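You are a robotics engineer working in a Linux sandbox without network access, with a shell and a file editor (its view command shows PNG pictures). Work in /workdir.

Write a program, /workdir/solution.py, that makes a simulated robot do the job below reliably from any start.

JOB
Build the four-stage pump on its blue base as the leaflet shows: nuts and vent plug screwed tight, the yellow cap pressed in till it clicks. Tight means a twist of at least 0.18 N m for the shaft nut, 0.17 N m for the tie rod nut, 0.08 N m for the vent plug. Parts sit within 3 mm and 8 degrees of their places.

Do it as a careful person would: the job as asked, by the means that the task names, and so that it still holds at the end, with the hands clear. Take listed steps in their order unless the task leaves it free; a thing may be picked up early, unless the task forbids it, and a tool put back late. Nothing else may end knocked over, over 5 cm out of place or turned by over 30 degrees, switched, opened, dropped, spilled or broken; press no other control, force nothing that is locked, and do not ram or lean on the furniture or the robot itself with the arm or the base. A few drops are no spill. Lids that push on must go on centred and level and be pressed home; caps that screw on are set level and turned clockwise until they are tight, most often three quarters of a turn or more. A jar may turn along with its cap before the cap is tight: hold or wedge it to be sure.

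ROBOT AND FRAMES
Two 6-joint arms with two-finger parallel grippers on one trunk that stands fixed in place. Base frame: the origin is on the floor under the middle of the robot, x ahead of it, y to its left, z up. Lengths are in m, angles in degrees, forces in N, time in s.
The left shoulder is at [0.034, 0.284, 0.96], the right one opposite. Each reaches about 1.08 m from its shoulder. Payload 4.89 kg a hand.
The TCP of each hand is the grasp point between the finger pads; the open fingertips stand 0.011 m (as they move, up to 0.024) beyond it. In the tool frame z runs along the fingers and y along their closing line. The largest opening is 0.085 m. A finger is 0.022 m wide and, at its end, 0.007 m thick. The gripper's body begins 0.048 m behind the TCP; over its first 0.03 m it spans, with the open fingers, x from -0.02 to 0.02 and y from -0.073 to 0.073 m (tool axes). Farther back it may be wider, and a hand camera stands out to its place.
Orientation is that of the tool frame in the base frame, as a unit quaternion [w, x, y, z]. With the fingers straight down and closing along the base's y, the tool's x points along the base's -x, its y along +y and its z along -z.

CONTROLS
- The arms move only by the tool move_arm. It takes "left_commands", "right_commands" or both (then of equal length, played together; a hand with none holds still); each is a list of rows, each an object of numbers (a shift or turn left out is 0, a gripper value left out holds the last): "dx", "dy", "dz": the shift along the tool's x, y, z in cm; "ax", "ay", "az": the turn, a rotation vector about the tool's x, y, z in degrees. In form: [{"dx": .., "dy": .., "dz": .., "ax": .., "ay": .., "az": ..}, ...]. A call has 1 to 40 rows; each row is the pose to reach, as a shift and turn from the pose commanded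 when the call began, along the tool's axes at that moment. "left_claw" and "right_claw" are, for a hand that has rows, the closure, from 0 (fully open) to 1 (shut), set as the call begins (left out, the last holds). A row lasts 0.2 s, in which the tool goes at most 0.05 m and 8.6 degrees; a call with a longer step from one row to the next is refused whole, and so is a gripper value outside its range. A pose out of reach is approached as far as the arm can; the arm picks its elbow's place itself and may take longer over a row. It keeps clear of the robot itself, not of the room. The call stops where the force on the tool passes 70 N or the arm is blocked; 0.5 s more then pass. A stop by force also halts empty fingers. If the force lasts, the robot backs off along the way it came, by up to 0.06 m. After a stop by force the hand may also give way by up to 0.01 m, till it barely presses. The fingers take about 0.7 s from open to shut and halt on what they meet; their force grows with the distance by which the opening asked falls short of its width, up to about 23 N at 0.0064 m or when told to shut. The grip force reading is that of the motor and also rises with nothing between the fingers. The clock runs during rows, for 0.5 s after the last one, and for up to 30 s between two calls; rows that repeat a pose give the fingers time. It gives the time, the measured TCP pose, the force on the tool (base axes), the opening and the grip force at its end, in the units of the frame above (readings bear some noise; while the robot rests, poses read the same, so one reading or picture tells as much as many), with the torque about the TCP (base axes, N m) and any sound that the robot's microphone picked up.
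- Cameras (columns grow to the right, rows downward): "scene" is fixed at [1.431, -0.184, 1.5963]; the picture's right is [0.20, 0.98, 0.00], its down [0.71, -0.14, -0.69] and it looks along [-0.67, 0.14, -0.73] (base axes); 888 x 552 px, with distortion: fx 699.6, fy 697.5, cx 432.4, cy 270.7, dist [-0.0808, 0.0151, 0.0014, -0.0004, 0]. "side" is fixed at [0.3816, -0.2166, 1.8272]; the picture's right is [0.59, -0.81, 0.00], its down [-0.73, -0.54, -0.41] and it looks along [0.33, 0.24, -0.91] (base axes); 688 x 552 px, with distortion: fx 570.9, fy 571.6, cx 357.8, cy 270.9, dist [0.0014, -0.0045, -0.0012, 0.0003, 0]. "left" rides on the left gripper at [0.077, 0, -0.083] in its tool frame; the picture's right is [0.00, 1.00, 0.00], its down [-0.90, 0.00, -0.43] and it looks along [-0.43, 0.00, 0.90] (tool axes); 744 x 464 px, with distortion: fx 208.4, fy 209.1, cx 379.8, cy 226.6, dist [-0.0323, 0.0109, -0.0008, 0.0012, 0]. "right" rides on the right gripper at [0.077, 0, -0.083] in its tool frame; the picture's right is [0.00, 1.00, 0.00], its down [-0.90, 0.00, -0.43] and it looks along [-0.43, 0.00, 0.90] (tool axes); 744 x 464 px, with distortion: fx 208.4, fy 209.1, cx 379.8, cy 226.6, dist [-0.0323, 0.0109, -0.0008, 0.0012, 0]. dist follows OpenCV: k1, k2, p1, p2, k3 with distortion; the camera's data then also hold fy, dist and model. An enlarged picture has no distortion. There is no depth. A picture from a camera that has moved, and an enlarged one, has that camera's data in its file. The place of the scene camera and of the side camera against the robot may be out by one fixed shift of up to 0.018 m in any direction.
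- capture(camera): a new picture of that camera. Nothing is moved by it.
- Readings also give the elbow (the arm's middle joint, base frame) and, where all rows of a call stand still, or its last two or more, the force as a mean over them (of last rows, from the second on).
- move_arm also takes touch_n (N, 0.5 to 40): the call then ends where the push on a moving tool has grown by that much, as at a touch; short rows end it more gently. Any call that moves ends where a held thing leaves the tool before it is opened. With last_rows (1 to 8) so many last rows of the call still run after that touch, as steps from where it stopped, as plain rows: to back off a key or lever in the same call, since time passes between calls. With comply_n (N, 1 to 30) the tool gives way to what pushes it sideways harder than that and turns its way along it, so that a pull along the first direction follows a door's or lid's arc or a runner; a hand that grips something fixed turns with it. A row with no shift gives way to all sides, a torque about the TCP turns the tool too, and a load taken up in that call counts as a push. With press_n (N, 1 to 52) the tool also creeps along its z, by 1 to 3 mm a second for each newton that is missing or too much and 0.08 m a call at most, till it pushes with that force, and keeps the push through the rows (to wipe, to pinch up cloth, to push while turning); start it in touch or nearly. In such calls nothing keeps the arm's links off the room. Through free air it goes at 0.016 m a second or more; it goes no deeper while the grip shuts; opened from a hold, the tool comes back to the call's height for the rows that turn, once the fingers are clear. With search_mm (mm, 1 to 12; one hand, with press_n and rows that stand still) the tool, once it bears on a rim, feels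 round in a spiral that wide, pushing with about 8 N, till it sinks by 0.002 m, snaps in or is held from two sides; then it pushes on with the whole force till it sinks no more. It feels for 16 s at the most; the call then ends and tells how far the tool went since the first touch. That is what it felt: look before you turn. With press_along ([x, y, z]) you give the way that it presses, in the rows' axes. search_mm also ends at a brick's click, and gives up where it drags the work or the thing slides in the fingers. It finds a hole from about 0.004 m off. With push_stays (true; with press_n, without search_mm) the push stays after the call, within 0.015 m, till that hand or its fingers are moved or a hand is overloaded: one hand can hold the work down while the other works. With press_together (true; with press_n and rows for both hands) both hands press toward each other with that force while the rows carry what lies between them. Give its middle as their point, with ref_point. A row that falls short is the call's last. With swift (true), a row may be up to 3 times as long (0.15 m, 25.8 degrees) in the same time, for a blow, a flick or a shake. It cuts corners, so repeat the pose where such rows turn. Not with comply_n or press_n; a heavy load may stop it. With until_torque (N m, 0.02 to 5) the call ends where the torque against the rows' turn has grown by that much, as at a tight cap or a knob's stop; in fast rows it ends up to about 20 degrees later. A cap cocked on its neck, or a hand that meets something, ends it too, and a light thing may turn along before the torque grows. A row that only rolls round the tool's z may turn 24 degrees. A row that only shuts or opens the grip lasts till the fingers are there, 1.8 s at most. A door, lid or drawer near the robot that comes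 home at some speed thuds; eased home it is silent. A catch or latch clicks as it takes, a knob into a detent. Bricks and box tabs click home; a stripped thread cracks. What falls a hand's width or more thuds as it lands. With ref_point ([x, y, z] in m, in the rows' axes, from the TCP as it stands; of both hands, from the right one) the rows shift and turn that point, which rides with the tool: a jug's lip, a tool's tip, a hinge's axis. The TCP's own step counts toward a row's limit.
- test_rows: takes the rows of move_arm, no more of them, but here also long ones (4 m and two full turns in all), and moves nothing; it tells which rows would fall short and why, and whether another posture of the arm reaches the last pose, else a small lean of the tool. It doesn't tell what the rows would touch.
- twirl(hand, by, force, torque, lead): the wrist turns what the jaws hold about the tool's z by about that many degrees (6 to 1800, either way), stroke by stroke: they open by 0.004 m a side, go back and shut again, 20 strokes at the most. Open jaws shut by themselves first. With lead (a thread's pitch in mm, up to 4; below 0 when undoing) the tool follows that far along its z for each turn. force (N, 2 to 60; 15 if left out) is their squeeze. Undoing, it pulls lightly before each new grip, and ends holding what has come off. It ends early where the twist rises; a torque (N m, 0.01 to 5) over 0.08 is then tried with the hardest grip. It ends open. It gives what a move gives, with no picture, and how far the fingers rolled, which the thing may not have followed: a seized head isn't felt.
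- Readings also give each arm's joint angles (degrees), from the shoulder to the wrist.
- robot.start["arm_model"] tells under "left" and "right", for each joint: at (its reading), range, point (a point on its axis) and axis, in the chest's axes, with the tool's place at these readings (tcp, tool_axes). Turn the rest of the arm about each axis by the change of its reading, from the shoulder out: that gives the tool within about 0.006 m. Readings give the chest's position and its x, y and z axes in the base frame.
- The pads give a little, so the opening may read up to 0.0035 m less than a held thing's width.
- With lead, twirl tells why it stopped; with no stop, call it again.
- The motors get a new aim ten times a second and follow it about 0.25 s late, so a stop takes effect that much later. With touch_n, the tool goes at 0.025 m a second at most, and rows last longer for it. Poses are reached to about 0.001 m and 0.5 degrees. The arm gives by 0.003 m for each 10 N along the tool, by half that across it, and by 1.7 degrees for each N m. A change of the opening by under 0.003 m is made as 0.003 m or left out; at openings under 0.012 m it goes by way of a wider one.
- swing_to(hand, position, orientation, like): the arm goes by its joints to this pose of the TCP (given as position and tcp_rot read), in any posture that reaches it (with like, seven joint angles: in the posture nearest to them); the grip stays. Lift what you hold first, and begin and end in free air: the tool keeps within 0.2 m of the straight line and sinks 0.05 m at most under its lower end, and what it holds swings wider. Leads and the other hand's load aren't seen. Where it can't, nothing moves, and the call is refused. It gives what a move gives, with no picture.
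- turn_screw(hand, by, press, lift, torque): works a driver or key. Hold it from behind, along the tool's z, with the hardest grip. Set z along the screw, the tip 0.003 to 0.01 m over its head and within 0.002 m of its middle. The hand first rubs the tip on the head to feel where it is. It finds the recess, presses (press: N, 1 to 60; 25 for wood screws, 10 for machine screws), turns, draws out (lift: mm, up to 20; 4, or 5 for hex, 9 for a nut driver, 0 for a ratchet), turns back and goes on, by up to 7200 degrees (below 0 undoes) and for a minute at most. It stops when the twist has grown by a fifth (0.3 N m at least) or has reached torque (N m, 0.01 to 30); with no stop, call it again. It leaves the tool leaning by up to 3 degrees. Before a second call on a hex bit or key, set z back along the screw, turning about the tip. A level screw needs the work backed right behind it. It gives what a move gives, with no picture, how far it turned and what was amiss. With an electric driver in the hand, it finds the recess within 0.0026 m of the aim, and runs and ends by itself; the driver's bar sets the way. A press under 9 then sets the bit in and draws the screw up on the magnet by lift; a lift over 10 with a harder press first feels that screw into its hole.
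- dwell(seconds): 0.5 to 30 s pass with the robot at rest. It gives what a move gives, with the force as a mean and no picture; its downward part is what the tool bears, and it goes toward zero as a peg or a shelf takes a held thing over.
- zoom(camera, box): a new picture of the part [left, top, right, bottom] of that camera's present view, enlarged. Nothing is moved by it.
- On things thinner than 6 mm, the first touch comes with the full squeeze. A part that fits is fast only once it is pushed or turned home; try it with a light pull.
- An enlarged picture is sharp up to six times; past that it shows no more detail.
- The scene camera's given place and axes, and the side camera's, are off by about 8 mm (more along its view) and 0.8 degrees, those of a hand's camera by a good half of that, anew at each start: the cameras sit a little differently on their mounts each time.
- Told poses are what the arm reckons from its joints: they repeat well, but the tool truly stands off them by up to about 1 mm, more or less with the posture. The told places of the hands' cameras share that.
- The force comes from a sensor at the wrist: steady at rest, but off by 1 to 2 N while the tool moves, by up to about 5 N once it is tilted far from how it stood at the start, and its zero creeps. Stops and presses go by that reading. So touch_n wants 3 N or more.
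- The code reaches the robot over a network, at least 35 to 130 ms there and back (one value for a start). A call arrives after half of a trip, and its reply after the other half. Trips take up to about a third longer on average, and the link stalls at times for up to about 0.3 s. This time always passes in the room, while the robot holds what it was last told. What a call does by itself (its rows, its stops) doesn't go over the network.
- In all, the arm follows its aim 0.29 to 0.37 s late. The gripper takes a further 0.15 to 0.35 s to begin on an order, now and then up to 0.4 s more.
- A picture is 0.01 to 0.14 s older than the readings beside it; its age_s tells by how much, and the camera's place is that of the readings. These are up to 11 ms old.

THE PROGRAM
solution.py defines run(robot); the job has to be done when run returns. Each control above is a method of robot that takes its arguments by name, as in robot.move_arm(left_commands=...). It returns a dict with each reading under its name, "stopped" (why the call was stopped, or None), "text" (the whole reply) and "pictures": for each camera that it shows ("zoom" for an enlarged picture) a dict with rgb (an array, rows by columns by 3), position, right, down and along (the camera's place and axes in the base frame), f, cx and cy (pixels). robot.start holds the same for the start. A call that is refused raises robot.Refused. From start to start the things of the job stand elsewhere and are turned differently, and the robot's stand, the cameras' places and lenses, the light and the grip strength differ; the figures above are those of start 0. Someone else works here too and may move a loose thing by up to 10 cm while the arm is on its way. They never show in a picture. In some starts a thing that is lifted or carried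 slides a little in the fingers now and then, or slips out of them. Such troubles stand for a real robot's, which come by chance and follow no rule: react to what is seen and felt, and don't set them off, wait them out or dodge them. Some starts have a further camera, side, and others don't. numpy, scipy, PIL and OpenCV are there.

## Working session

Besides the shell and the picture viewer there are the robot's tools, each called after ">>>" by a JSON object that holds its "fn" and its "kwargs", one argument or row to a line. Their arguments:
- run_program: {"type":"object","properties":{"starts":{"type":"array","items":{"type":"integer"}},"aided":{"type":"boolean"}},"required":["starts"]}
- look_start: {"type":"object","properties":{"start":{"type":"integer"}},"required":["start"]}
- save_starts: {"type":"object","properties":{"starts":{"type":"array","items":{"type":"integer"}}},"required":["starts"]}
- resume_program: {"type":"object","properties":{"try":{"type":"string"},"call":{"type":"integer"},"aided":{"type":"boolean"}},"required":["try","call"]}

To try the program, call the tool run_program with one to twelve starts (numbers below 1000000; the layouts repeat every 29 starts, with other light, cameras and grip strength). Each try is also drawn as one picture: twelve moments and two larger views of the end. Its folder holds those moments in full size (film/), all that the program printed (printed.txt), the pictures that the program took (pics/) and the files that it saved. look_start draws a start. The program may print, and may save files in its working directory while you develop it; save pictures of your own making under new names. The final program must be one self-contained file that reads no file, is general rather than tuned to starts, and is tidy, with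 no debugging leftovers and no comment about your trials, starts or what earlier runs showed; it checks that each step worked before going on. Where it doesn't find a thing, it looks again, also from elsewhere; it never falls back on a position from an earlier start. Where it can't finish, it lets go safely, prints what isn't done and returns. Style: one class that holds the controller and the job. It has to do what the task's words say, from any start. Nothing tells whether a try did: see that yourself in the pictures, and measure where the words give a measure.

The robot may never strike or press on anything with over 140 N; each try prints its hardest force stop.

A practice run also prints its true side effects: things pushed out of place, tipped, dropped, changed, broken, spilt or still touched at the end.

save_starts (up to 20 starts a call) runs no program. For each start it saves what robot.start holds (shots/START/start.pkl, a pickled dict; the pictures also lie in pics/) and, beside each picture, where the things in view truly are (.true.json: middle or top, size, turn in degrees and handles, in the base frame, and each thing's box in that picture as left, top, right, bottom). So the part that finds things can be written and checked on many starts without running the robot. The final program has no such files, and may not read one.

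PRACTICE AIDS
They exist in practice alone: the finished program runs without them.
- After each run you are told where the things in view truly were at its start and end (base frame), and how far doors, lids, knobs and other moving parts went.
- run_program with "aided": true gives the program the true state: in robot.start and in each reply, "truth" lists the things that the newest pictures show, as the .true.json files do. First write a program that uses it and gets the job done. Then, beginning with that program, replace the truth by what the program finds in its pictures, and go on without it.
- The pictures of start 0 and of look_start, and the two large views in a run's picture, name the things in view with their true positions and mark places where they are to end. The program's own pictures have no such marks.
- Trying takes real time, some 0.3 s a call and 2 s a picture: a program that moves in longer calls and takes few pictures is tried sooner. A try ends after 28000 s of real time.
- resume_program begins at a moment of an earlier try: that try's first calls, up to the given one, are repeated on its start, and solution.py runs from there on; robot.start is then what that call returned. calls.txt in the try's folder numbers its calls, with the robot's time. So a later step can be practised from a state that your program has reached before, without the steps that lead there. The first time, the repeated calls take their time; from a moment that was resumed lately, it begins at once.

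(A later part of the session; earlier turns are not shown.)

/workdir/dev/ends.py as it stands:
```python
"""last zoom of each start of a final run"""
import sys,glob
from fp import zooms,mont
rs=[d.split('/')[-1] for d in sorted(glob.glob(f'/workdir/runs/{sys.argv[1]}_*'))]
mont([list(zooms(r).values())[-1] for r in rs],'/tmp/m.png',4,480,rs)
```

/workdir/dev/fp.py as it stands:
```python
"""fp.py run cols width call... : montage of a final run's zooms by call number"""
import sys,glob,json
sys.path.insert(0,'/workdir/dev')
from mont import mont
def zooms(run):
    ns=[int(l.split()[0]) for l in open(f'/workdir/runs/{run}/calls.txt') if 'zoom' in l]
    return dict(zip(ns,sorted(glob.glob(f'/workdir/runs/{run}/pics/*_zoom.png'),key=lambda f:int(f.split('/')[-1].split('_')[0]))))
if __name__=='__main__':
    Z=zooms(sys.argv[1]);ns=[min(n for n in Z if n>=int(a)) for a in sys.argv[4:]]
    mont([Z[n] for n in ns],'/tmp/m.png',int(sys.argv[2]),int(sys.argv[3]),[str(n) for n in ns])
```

>>> {"fn": "run_program", "kwargs": {
  "starts": [56,57,58,62,64,65,67,68,76,98]
}}

```text
start 56: the program ran to its end; ended at 1073 s after 521 calls; force stops 0; side effects: none; picture: runs/040_start56/film.png
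truly, at the start (base frame, m): stage impeller middle [0.723, 0.252, 0.745], turned 72.0 degrees; stage sleeve middle [0.743, 0.392, 0.745], turned 60.0 degrees; stage chamber middle [0.711, 0.131, 0.752], turned -86.0 degrees; stage impeller middle [0.831, 0.352, 0.745], turned 114.0 degrees; stage sleeve middle [0.694, 0.323, 0.745], turned -99.0 degrees; stage chamber middle [0.71, -0.099, 0.752], turned 61.0 degrees; stage impeller middle [0.62, 0.274, 0.745], turned 85.0 degrees; stage sleeve middle [0.877, 0.43, 0.745], turned -75.0 degrees; stage chamber middle [0.67, -0.293, 0.752], turned -12.0 degrees; stage impeller middle [0.7, 0.523, 0.745], turned 169.0 degrees; stage sleeve middle [0.986, 0.353, 0.745], turned 176.0 degrees; stage chamber middle [0.788, -0.007, 0.752], turned -85.0 degrees; discharge head middle [0.949, 0.085, 0.76], turned 84.0 degrees; shaft nut middle [0.928, 0.22, 0.747], turned -65.0 degrees; tie rod nut middle [0.964, 0.171, 0.747], turned -66.0 degrees; tie rod nut middle [0.872, -0.154, 0.747], turned 105.0 degrees
truly, at the end (base frame, m): stage impeller middle [0.835, 0.15, 0.809], turned 113.0 degrees; stage sleeve middle [0.835, 0.15, 0.82], turned 100.0 degrees; stage chamber middle [0.835, 0.15, 0.79], turned -45.0 degrees; stage impeller middle [0.835, 0.15, 0.853], turned 63.0 degrees; stage sleeve middle [0.835, 0.15, 0.842], turned -49.0 degrees; stage chamber middle [0.835, 0.15, 0.812], turned 101.0 degrees; stage impeller middle [0.835, 0.15, 0.831], turned 135.0 degrees; stage sleeve middle [0.835, 0.15, 0.798], turned -42.0 degrees; stage chamber middle [0.835, 0.15, 0.856], turned 57.0 degrees; stage impeller middle [0.835, 0.15, 0.787], turned -152.0 degrees; stage sleeve middle [0.835, 0.15, 0.864],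 turned -105.0 degrees; stage chamber middle [0.835, 0.15, 0.834], turned -135.0 degrees; discharge head middle [0.835, 0.15, 0.886], turned -90.0 degrees; shaft nut middle [0.835, 0.15, 0.877], turned -19.0 degrees; tie rod nut middle [0.835, 0.197, 0.903], turned -31.0 degrees; tie rod nut middle [0.835, 0.103, 0.903], turned 42.0 degrees

start 57: the program ran to its end; ended at 1108 s after 529 calls; force stops 0; side effects: none; picture: runs/040_start57/film.png
truly, at the start (base frame, m): stage impeller middle [0.718, 0.379, 0.745], turned -107.0 degrees; stage sleeve middle [0.731, 0.443, 0.745], turned -14.0 degrees; stage chamber middle [0.668, -0.011, 0.752], turned 178.0 degrees; stage impeller middle [0.896, 0.253, 0.745], turned -162.0 degrees; stage sleeve middle [0.667, 0.493, 0.745], turned -126.0 degrees; stage chamber middle [0.722, -0.345, 0.752], turned 95.0 degrees; stage impeller middle [0.645, 0.179, 0.745], turned -105.0 degrees; stage sleeve middle [0.88, -0.007, 0.745], turned -118.0 degrees; stage chamber middle [0.76, -0.033, 0.752], turned -40.0 degrees; stage impeller middle [0.631, 0.288, 0.745], turned 133.0 degrees; stage sleeve middle [0.886, 0.491, 0.745], turned 115.0 degrees; stage chamber middle [1.031, -0.116, 0.752], turned -72.0 degrees; discharge head middle [0.915, -0.115, 0.76], turned 22.0 degrees; shaft nut middle [0.781, 0.25, 0.747], turned 64.0 degrees; tie rod nut middle [0.902, 0.343, 0.747], turned 164.0 degrees; tie rod nut middle [0.715, 0.077, 0.747], turned -116.0 degrees
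truly, at the end (base frame, m): stage impeller middle [0.835, 0.1, 0.809], turned -67.0 degrees; stage sleeve middle [0.835, 0.099, 0.842], turned 34.0 degrees; stage chamber middle [0.835, 0.1, 0.79], turned 137.0 degrees; stage impeller middle [0.835, 0.1, 0.831], turned -114.0 degrees; stage sleeve middle [0.835, 0.1, 0.798], turned -165.0 degrees; stage chamber middle [0.836, 0.1, 0.834], turned 155.0 degrees; stage impeller middle [0.835, 0.1, 0.787], turned -140.0 degrees; stage sleeve middle [0.835, 0.099, 0.864], turned -171.0 degrees; stage chamber middle [0.835, 0.1, 0.812], turned 0.0 degrees; stage impeller middle [0.835, 0.099, 0.853], turned -180.0 degrees; stage sleeve middle [0.835, 0.1, 0.82], turned 74.0 degrees; stage chamber middle [0.835, 0.1, 0.856], turned -44.0 degrees; discharge head middle [0.836, 0.1, 0.886], turned -90.0 degrees; shaft nut middle [0.835, 0.1, 0.877], turned 84.0 degrees; tie rod nut middle [0.835, 0.053, 0.903], turned 102.0 degrees; tie rod nut middle [0.835, 0.147, 0.903], turned -97.0 degrees

start 58: the program ran to its end; ended at 1172 s after 564 calls; force stops 0; side effects: none; picture: runs/040_start58/film.png
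truly, at the start (base frame, m): stage impeller middle [0.661, -0.101, 0.745], turned -108.0 degrees; stage sleeve middle [0.908, 0.159, 0.745], turned -70.0 degrees; stage chamber middle [0.798, -0.181, 0.752], turned 69.0 degrees; stage impeller middle [1.017, 0.356, 0.745], turned 145.0 degrees; stage sleeve middle [0.654, 0.332, 0.745], turned 100.0 degrees; stage chamber middle [0.788, -0.491, 0.752], turned 110.0 degrees; stage impeller middle [0.833, 0.173, 0.745], turned 55.0 degrees; stage sleeve middle [0.654, 0.002, 0.745], turned -180.0 degrees; stage chamber middle [0.936, 0.081, 0.752], turned 22.0 degrees; stage impeller middle [0.795, 0.344, 0.745], turned 91.0 degrees; stage sleeve middle [0.978, -0.003, 0.745], turned 28.0 degrees; stage chamber middle [0.73, -0.308, 0.752], turned 79.0 degrees; discharge head middle [0.891, -0.263, 0.76], turned -90.0 degrees; shaft nut middle [0.813, 0.08, 0.747], turned -132.0 degrees; tie rod nut middle [0.971, -0.146, 0.747], turned -135.0 degrees; tie rod nut middle [0.696, 0.062, 0.747], turned -53.0 degrees
truly, at the end (base frame, m): stage impeller middle [0.835, -0.05, 0.787], turned -66.0 degrees; stage sleeve middle [0.835, -0.05, 0.82], turned -120.0 degrees; stage chamber middle [0.835, -0.05, 0.79], turned 29.0 degrees; stage impeller middle [0.835, -0.05, 0.853], turned 75.0 degrees; stage sleeve middle [0.835, -0.05, 0.842], turned 50.0 degrees; stage chamber middle [0.835, -0.051, 0.812], turned 150.0 degrees; stage impeller middle [0.835, -0.05, 0.831], turned -4.0 degrees; stage sleeve middle [0.835, -0.05, 0.798], turned 138.0 degrees; stage chamber middle [0.835, -0.05, 0.856], turned -39.0 degrees; stage impeller middle [0.835, -0.05, 0.809], turned 95.0 degrees; stage sleeve middle [0.835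, -0.05, 0.864], turned 97.0 degrees; stage chamber middle [0.835, -0.05, 0.834], turned 29.0 degrees; discharge head middle [0.836, -0.05, 0.886], turned -90.0 degrees; shaft nut middle [0.835, -0.05, 0.877], turned -140.0 degrees; tie rod nut middle [0.835, -0.097, 0.903], turned 163.0 degrees; tie rod nut middle [0.835, -0.003, 0.903], turned -44.0 degrees
impeller: it slipped out of the fingers
sleeve: it is no longer where it was

start 62: the program ran to its end; ended at 1142 s after 507 calls; force stops 0; side effects: none; picture: runs/040_start62/film.png
truly, at the start (base frame, m): stage impeller middle [0.788, 0.337, 0.745], turned 126.0 degrees; stage sleeve middle [0.75, 0.535, 0.745], turned 144.0 degrees; stage chamber middle [0.692, 0.031, 0.752], turned -46.0 degrees; stage impeller middle [0.682, 0.32, 0.745], turned -178.0 degrees; stage sleeve middle [0.742, 0.405, 0.745], turned 129.0 degrees; stage chamber middle [0.704, -0.346, 0.752], turned 49.0 degrees; stage impeller middle [0.724, 0.212, 0.745], turned 79.0 degrees; stage sleeve middle [0.679, 0.134, 0.745], turned 145.0 degrees; stage chamber middle [0.809, -0.09, 0.752], turned -112.0 degrees; stage impeller middle [0.886, 0.34, 0.745], turned 30.0 degrees; stage sleeve middle [0.636, 0.428, 0.745], turned 4.0 degrees; stage chamber middle [0.908, -0.237, 0.752], turned -120.0 degrees; discharge head middle [0.652, -0.155, 0.76], turned -94.0 degrees; shaft nut middle [0.678, 0.382, 0.747], turned 160.0 degrees; tie rod nut middle [0.652, 0.234, 0.747], turned -86.0 degrees; tie rod nut middle [0.89, 0.224, 0.747], turned 156.0 degrees
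truly, at the end (base frame, m): stage impeller middle [0.835, 0.099, 0.853], turned 172.0 degrees; stage sleeve middle [0.835, 0.1, 0.864], turned 89.0 degrees; stage chamber middle [0.836, 0.1, 0.812], turned -6.0 degrees; stage impeller middle [0.835, 0.1, 0.787], turned 142.0 degrees; stage sleeve middle [0.835, 0.1, 0.798], turned 160.0 degrees; stage chamber middle [0.835, 0.099, 0.856], turned 109.0 degrees; stage impeller middle [0.835, 0.099, 0.831], turned 125.0 degrees; stage sleeve middle [0.835, 0.1, 0.82], turned 103.0 degrees; stage chamber middle [0.835, 0.1, 0.79], turned -72.0 degrees; stage impeller middle [0.835, 0.1, 0.809], turned 74.0 degrees; stage sleeve middle [0.835, 0.1, 0.842], turned -49.0 degrees; stage chamber middle [0.836, 0.1, 0.834], turned -59.0 degrees; discharge head middle [0.836, 0.099, 0.886], turned -90.0 degrees; shaft nut middle [0.835, 0.1, 0.877], turned 96.0 degrees; tie rod nut middle [0.835, 0.147, 0.903], turned -66.0 degrees; tie rod nut middle [0.835, 0.053, 0.903], turned 99.0 degrees

start 64: the program ran to its end; ended at 1079 s after 503 calls; force stops 0; side effects: none; picture: runs/040_start64/film.png
truly, at the start (base frame, m): stage impeller middle [0.738, 0.353, 0.745], turned -14.0 degrees; stage sleeve middle [0.934, -0.074, 0.745], turned 146.0 degrees; stage chamber middle [0.756, -0.09, 0.752], turned -140.0 degrees; stage impeller middle [0.653, 0.393, 0.745], turned -31.0 degrees; stage sleeve middle [0.712, 0.017, 0.745], turned -30.0 degrees; stage chamber middle [0.659, -0.048, 0.752], turned -89.0 degrees; stage impeller middle [0.907, 0.495, 0.745], turned 42.0 degrees; stage sleeve middle [0.877, 0.158, 0.745], turned -172.0 degrees; stage chamber middle [0.862, -0.393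, 0.752], turned 169.0 degrees; stage impeller middle [1.003, 0.408, 0.745], turned 51.0 degrees; stage sleeve middle [0.792, 0.198, 0.745], turned 179.0 degrees; stage chamber middle [0.724, -0.234, 0.752], turned -159.0 degrees; discharge head middle [0.875, -0.222, 0.76], turned -7.0 degrees; shaft nut middle [0.729, 0.18, 0.747], turned 67.0 degrees; tie rod nut middle [0.847, 0.321, 0.747], turned -88.0 degrees; tie rod nut middle [0.677, -0.139, 0.747], turned 8.0 degrees
truly, at the end (base frame, m): stage impeller middle [0.835, 0.05, 0.787], turned -47.0 degrees; stage sleeve middle [0.835, 0.05, 0.864], turned -166.0 degrees; stage chamber middle [0.835, 0.051, 0.79], turned 179.0 degrees; stage impeller middle [0.835, 0.05, 0.831], turned -82.0 degrees; stage sleeve middle [0.835, 0.05, 0.842], turned -82.0 degrees; stage chamber middle [0.835, 0.051, 0.812], turned -47.0 degrees; stage impeller middle [0.835, 0.05, 0.809], turned 4.0 degrees; stage sleeve middle [0.835, 0.05, 0.798], turned -123.0 degrees; stage chamber middle [0.835, 0.05, 0.856], turned -141.0 degrees; stage impeller middle [0.835, 0.051, 0.853], turned -10.0 degrees; stage sleeve middle [0.835, 0.05, 0.82], turned -142.0 degrees; stage chamber middle [0.835, 0.05, 0.834], turned -169.0 degrees; discharge head middle [0.836, 0.05, 0.886], turned -90.0 degrees; shaft nut middle [0.835, 0.05, 0.877], turned 104.0 degrees; tie rod nut middle [0.835, 0.003, 0.903], turned -145.0 degrees; tie rod nut middle [0.835, 0.097, 0.903], turned 30.0 degrees

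start 65: the program ran to its end; ended at 1085 s after 496 calls; force stops 0; side effects: none; picture: runs/040_start65/film.png
truly, at the start (base frame, m): stage impeller middle [0.71, 0.274, 0.745], turned 27.0 degrees; stage sleeve middle [0.648, -0.038, 0.745], turned 87.0 degrees; stage chamber middle [0.674, -0.141, 0.752], turned 83.0 degrees; stage impeller middle [0.903, 0.237, 0.745], turned 74.0 degrees; stage sleeve middle [0.706, 0.071, 0.745], turned 21.0 degrees; stage chamber middle [0.667, -0.33, 0.752], turned 26.0 degrees; stage impeller middle [1.083, 0.302, 0.745], turned 13.0 degrees; stage sleeve middle [0.703, 0.133, 0.745], turned 1.0 degrees; stage chamber middle [0.787, -0.122, 0.752], turned 90.0 degrees; stage impeller middle [0.934, 0.313, 0.745], turned 111.0 degrees; stage sleeve middle [0.72, 0.396, 0.745], turned 4.0 degrees; stage chamber middle [0.688, -0.228, 0.752], turned 14.0 degrees; discharge head middle [0.913, -0.186, 0.76], turned -15.0 degrees; shaft nut middle [0.895, 0.383, 0.747], turned -121.0 degrees; tie rod nut middle [0.809, 0.277, 0.747], turned 124.0 degrees; tie rod nut middle [0.754, 0.205, 0.747], turned -14.0 degrees
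truly, at the end (base frame, m): stage impeller middle [0.835, 0.05, 0.787], turned -12.0 degrees; stage sleeve middle [0.835, 0.049, 0.864], turned 30.0 degrees; stage chamber middle [0.835, 0.05, 0.79], turned 124.0 degrees; stage impeller middle [0.835, 0.049, 0.831], turned 121.0 degrees; stage sleeve middle [0.835, 0.049, 0.842], turned -33.0 degrees; stage chamber middle [0.835, 0.05, 0.856], turned 76.0 degrees; stage impeller middle [0.835, 0.05, 0.853], turned 58.0 degrees; stage sleeve middle [0.835, 0.05, 0.82], turned 38.0 degrees; stage chamber middle [0.835, 0.049, 0.812], turned 130.0 degrees; stage impeller middle [0.835, 0.05, 0.809], turned 68.0 degrees; stage sleeve middle [0.835, 0.05, 0.798], turned 48.0 degrees; stage chamber middle [0.835, 0.05, 0.834], turned 64.0 degrees; discharge head middle [0.835, 0.05, 0.886], turned -90.0 degrees; shaft nut middle [0.835, 0.05, 0.877], turned -86.0 degrees; tie rod nut middle [0.835, 0.097, 0.903], turned 145.0 degrees; tie rod nut middle [0.835, 0.003, 0.903], turned -74.0 degrees

start 67: the program ran to its end; ended at 1071 s after 497 calls; force stops 0; side effects: none; picture: runs/040_start67/film.png
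truly, at the start (base frame, m): stage impeller middle [0.833, 0.275, 0.745], turned -46.0 degrees; stage sleeve middle [0.922, 0.019, 0.745], turned -177.0 degrees; stage chamber middle [0.765, -0.125, 0.752], turned -93.0 degrees; stage impeller middle [0.926, 0.444, 0.745], turned 43.0 degrees; stage sleeve middle [0.84, -0.057, 0.745], turned 48.0 degrees; stage chamber middle [0.671, -0.067, 0.752], turned 148.0 degrees; stage impeller middle [0.927, 0.203, 0.745], turned 9.0 degrees; stage sleeve middle [0.953, -0.021, 0.745], turned 175.0 degrees; stage chamber middle [0.938, -0.333, 0.752], turned -130.0 degrees; stage impeller middle [0.728, 0.251, 0.745], turned 31.0 degrees; stage sleeve middle [0.849, 0.206, 0.745], turned -178.0 degrees; stage chamber middle [0.677, -0.419, 0.752], turned 74.0 degrees; discharge head middle [0.889, -0.141, 0.76], turned 88.0 degrees; shaft nut middle [0.746, 0.132, 0.747], turned 29.0 degrees; tie rod nut middle [0.693, 0.015, 0.747], turned -22.0 degrees; tie rod nut middle [0.706, -0.261, 0.747], turned -142.0 degrees
truly, at the end (base frame, m): stage impeller middle [0.835, 0.05, 0.853], turned -96.0 degrees; stage sleeve middle [0.835, 0.05, 0.842], turned -177.0 degrees; stage chamber middle [0.835, 0.051, 0.812], turned -134.0 degrees; stage impeller middle [0.835, 0.05, 0.809], turned 2.0 degrees; stage sleeve middle [0.835, 0.05, 0.82], turned -52.0 degrees; stage chamber middle [0.835, 0.051, 0.79], turned 111.0 degrees; stage impeller middle [0.835, 0.05, 0.831], turned -40.0 degrees; stage sleeve middle [0.835, 0.05, 0.864], turned -104.0 degrees; stage chamber middle [0.836, 0.05, 0.856], turned -80.0 degrees; stage impeller middle [0.835, 0.05, 0.787], turned -2.0 degrees; stage sleeve middle [0.835,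 0.05, 0.798], turned 149.0 degrees; stage chamber middle [0.835, 0.05, 0.834], turned 134.0 degrees; discharge head middle [0.835, 0.05, 0.886], turned -90.0 degrees; shaft nut middle [0.835, 0.05, 0.877], turned -39.0 degrees; tie rod nut middle [0.835, 0.097, 0.903], turned -3.0 degrees; tie rod nut middle [0.835, 0.003, 0.903], turned 158.0 degrees

start 68: the program ran to its end; ended at 1205 s after 546 calls; force stops 0; side effects: none; picture: runs/040_start68/film.png
truly, at the start (base frame, m): stage impeller middle [0.903, 0.207, 0.745], turned -72.0 degrees; stage sleeve middle [0.899, 0.409, 0.745], turned -124.0 degrees; stage chamber middle [0.64, -0.363, 0.752], turned -63.0 degrees; stage impeller middle [1.075, 0.259, 0.745], turned -64.0 degrees; stage sleeve middle [0.94, 0.27, 0.745], turned 136.0 degrees; stage chamber middle [0.779, -0.217, 0.752], turned 32.0 degrees; stage impeller middle [0.7, 0.322, 0.745], turned -5.0 degrees; stage sleeve middle [0.721, 0.035, 0.745], turned 119.0 degrees; stage chamber middle [0.954, -0.013, 0.752], turned 7.0 degrees; stage impeller middle [0.792, 0.172, 0.745], turned 140.0 degrees; stage sleeve middle [0.989, 0.404, 0.745], turned -49.0 degrees; stage chamber middle [0.912, -0.359, 0.752], turned 92.0 degrees; discharge head middle [0.941, -0.201, 0.76], turned 92.0 degrees; shaft nut middle [0.829, 0.294, 0.747], turned 135.0 degrees; tie rod nut middle [0.672, -0.187, 0.747], turned -70.0 degrees; tie rod nut middle [0.879, -0.14, 0.747], turned -175.0 degrees
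truly, at the end (base frame, m): stage impeller middle [0.835, -0.001, 0.787], turned -116.0 degrees; stage sleeve middle [0.835, 0.0, 0.82], turned -85.0 degrees; stage chamber middle [0.835, -0.001, 0.79], turned -22.0 degrees; stage impeller middle [0.835, 0.0, 0.853], turned -16.0 degrees; stage sleeve middle [0.835, -0.001, 0.798], turned 172.0 degrees; stage chamber middle [0.835, -0.001, 0.856], turned 8.0 degrees; stage impeller middle [0.835, -0.001, 0.809], turned 33.0 degrees; stage sleeve middle [0.835, 0.0, 0.842], turned 68.0 degrees; stage chamber middle [0.835, -0.001, 0.834], turned 57.0 degrees; stage impeller middle [0.835, -0.001, 0.831], turned -171.0 degrees; stage sleeve middle [0.835, 0.0, 0.864], turned -102.0 degrees; stage chamber middle [0.835, -0.001, 0.812], turned 132.0 degrees; discharge head middle [0.835, -0.001, 0.886], turned -90.0 degrees; shaft nut middle [0.835, 0.0, 0.877], turned 58.0 degrees; tie rod nut middle [0.835, 0.047, 0.903], turned -62.0 degrees; tie rod nut middle [0.835, -0.047, 0.903], turned 131.0 degrees
chamber: no hand can bring it to its place

start 76: the program ran to its end; ended at 1165 s after 537 calls; force stops 0; side effects: none; picture: runs/040_start76/film.png
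truly, at the start (base frame, m): stage impeller middle [0.717, 0.479, 0.745], turned -53.0 degrees; stage sleeve middle [0.996, 0.521, 0.745], turned -51.0 degrees; stage chamber middle [0.978, -0.328, 0.752], turned 19.0 degrees; stage impeller middle [1.12, 0.408, 0.745], turned 87.0 degrees; stage sleeve middle [0.814, 0.31, 0.745], turned 162.0 degrees; stage chamber middle [0.736, 0.045, 0.752], turned 12.0 degrees; stage impeller middle [0.907, 0.246, 0.745], turned 90.0 degrees; stage sleeve middle [0.874, 0.494, 0.745], turned 33.0 degrees; stage chamber middle [0.845, -0.346, 0.752], turned -169.0 degrees; stage impeller middle [0.789, 0.233, 0.745], turned 140.0 degrees; stage sleeve middle [0.785, 0.404, 0.745], turned -152.0 degrees; stage chamber middle [0.825, -0.052, 0.752], turned -109.0 degrees; discharge head middle [0.995, 0.01, 0.76], turned 83.0 degrees; shaft nut middle [0.839, 0.392, 0.747], turned -171.0 degrees; tie rod nut middle [0.771, 0.113, 0.747], turned -178.0 degrees; tie rod nut middle [0.767, 0.363, 0.747], turned -13.0 degrees
truly, at the end (base frame, m): stage impeller middle [0.885, 0.1, 0.809], turned -97.0 degrees; stage sleeve middle [0.885, 0.1, 0.864], turned -7.0 degrees; stage chamber middle [0.885, 0.099, 0.856], turned -31.0 degrees; stage impeller middle [0.885, 0.1, 0.853], turned 132.0 degrees; stage sleeve middle [0.885, 0.1, 0.842], turned -152.0 degrees; stage chamber middle [0.885, 0.1, 0.812], turned 53.0 degrees; stage impeller middle [0.885, 0.1, 0.831], turned 37.0 degrees; stage sleeve middle [0.884, 0.1, 0.82], turned -10.0 degrees; stage chamber middle [0.885, 0.1, 0.834], turned -119.0 degrees; stage impeller middle [0.885, 0.1, 0.787], turned 102.0 degrees; stage sleeve middle [0.885, 0.1, 0.798], turned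 167.0 degrees; stage chamber middle [0.885, 0.1, 0.79], turned -148.0 degrees; discharge head middle [0.885, 0.1, 0.886], turned -90.0 degrees; shaft nut middle [0.885, 0.1, 0.877], turned 124.0 degrees; tie rod nut middle [0.885, 0.053, 0.903], turned 122.0 degrees; tie rod nut middle [0.885, 0.147, 0.903], turned 4.0 degrees

start 98: the program ran to its end; ended at 1209 s after 575 calls; force stops 0; side effects: none; picture: runs/040_start98/film.png
truly, at the start (base frame, m): stage impeller middle [0.852, 0.503, 0.745], turned 159.0 degrees; stage sleeve middle [0.954, 0.284, 0.745], turned 8.0 degrees; stage chamber middle [0.786, -0.031, 0.752], turned 97.0 degrees; stage impeller middle [0.773, 0.16, 0.745], turned 62.0 degrees; stage sleeve middle [0.891, 0.378, 0.745], turned 28.0 degrees; stage chamber middle [0.867, -0.281, 0.752], turned 154.0 degrees; stage impeller middle [0.755, 0.318, 0.745], turned 36.0 degrees; stage sleeve middle [0.945, 0.334, 0.745], turned 128.0 degrees; stage chamber middle [0.721, -0.295, 0.752], turned 160.0 degrees; stage impeller middle [0.792, 0.391, 0.745], turned 92.0 degrees; stage sleeve middle [0.825, 0.318, 0.745], turned 38.0 degrees; stage chamber middle [0.808, -0.131, 0.752], turned 78.0 degrees; discharge head middle [0.93, -0.018, 0.76], turned 21.0 degrees; shaft nut middle [0.759, 0.535, 0.747], turned -102.0 degrees; tie rod nut middle [0.795, 0.229, 0.747], turned 85.0 degrees; tie rod nut middle [0.772, 0.043, 0.747], turned 11.0 degrees
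truly, at the end (base frame, m): stage impeller middle [0.885, 0.15, 0.853], turned 151.0 degrees; stage sleeve middle [0.885, 0.15, 0.82], turned -32.0 degrees; stage chamber middle [0.885, 0.15, 0.79], turned 56.0 degrees; stage impeller middle [0.885, 0.15, 0.809], turned 101.0 degrees; stage sleeve middle [0.885, 0.15, 0.842], turned 78.0 degrees; stage chamber middle [0.885, 0.15, 0.856], turned 103.0 degrees; stage impeller middle [0.885, 0.15, 0.787], turned 72.0 degrees; stage sleeve middle [0.885, 0.15, 0.798], turned 82.0 degrees; stage chamber middle [0.885, 0.15, 0.834], turned 120.0 degrees; stage impeller middle [0.885, 0.15, 0.831], turned 142.0 degrees; stage sleeve middle [0.885, 0.15, 0.864], turned 87.0 degrees; stage chamber middle [0.884, 0.15, 0.812], turned 117.0 degrees; discharge head middle [0.886, 0.15, 0.886], turned -90.0 degrees; shaft nut middle [0.885, 0.15, 0.877], turned -73.0 degrees; tie rod nut middle [0.885, 0.197, 0.903], turned 79.0 degrees; tie rod nut middle [0.885, 0.103, 0.903], turned -47.0 degrees
impeller: it slipped out of the fingers
impeller: it slipped out of the fingers
cap: it slipped out of the fingers
```

```bash
cd /workdir/dev && python3 ends.py 040
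```

```text
(no output)
```

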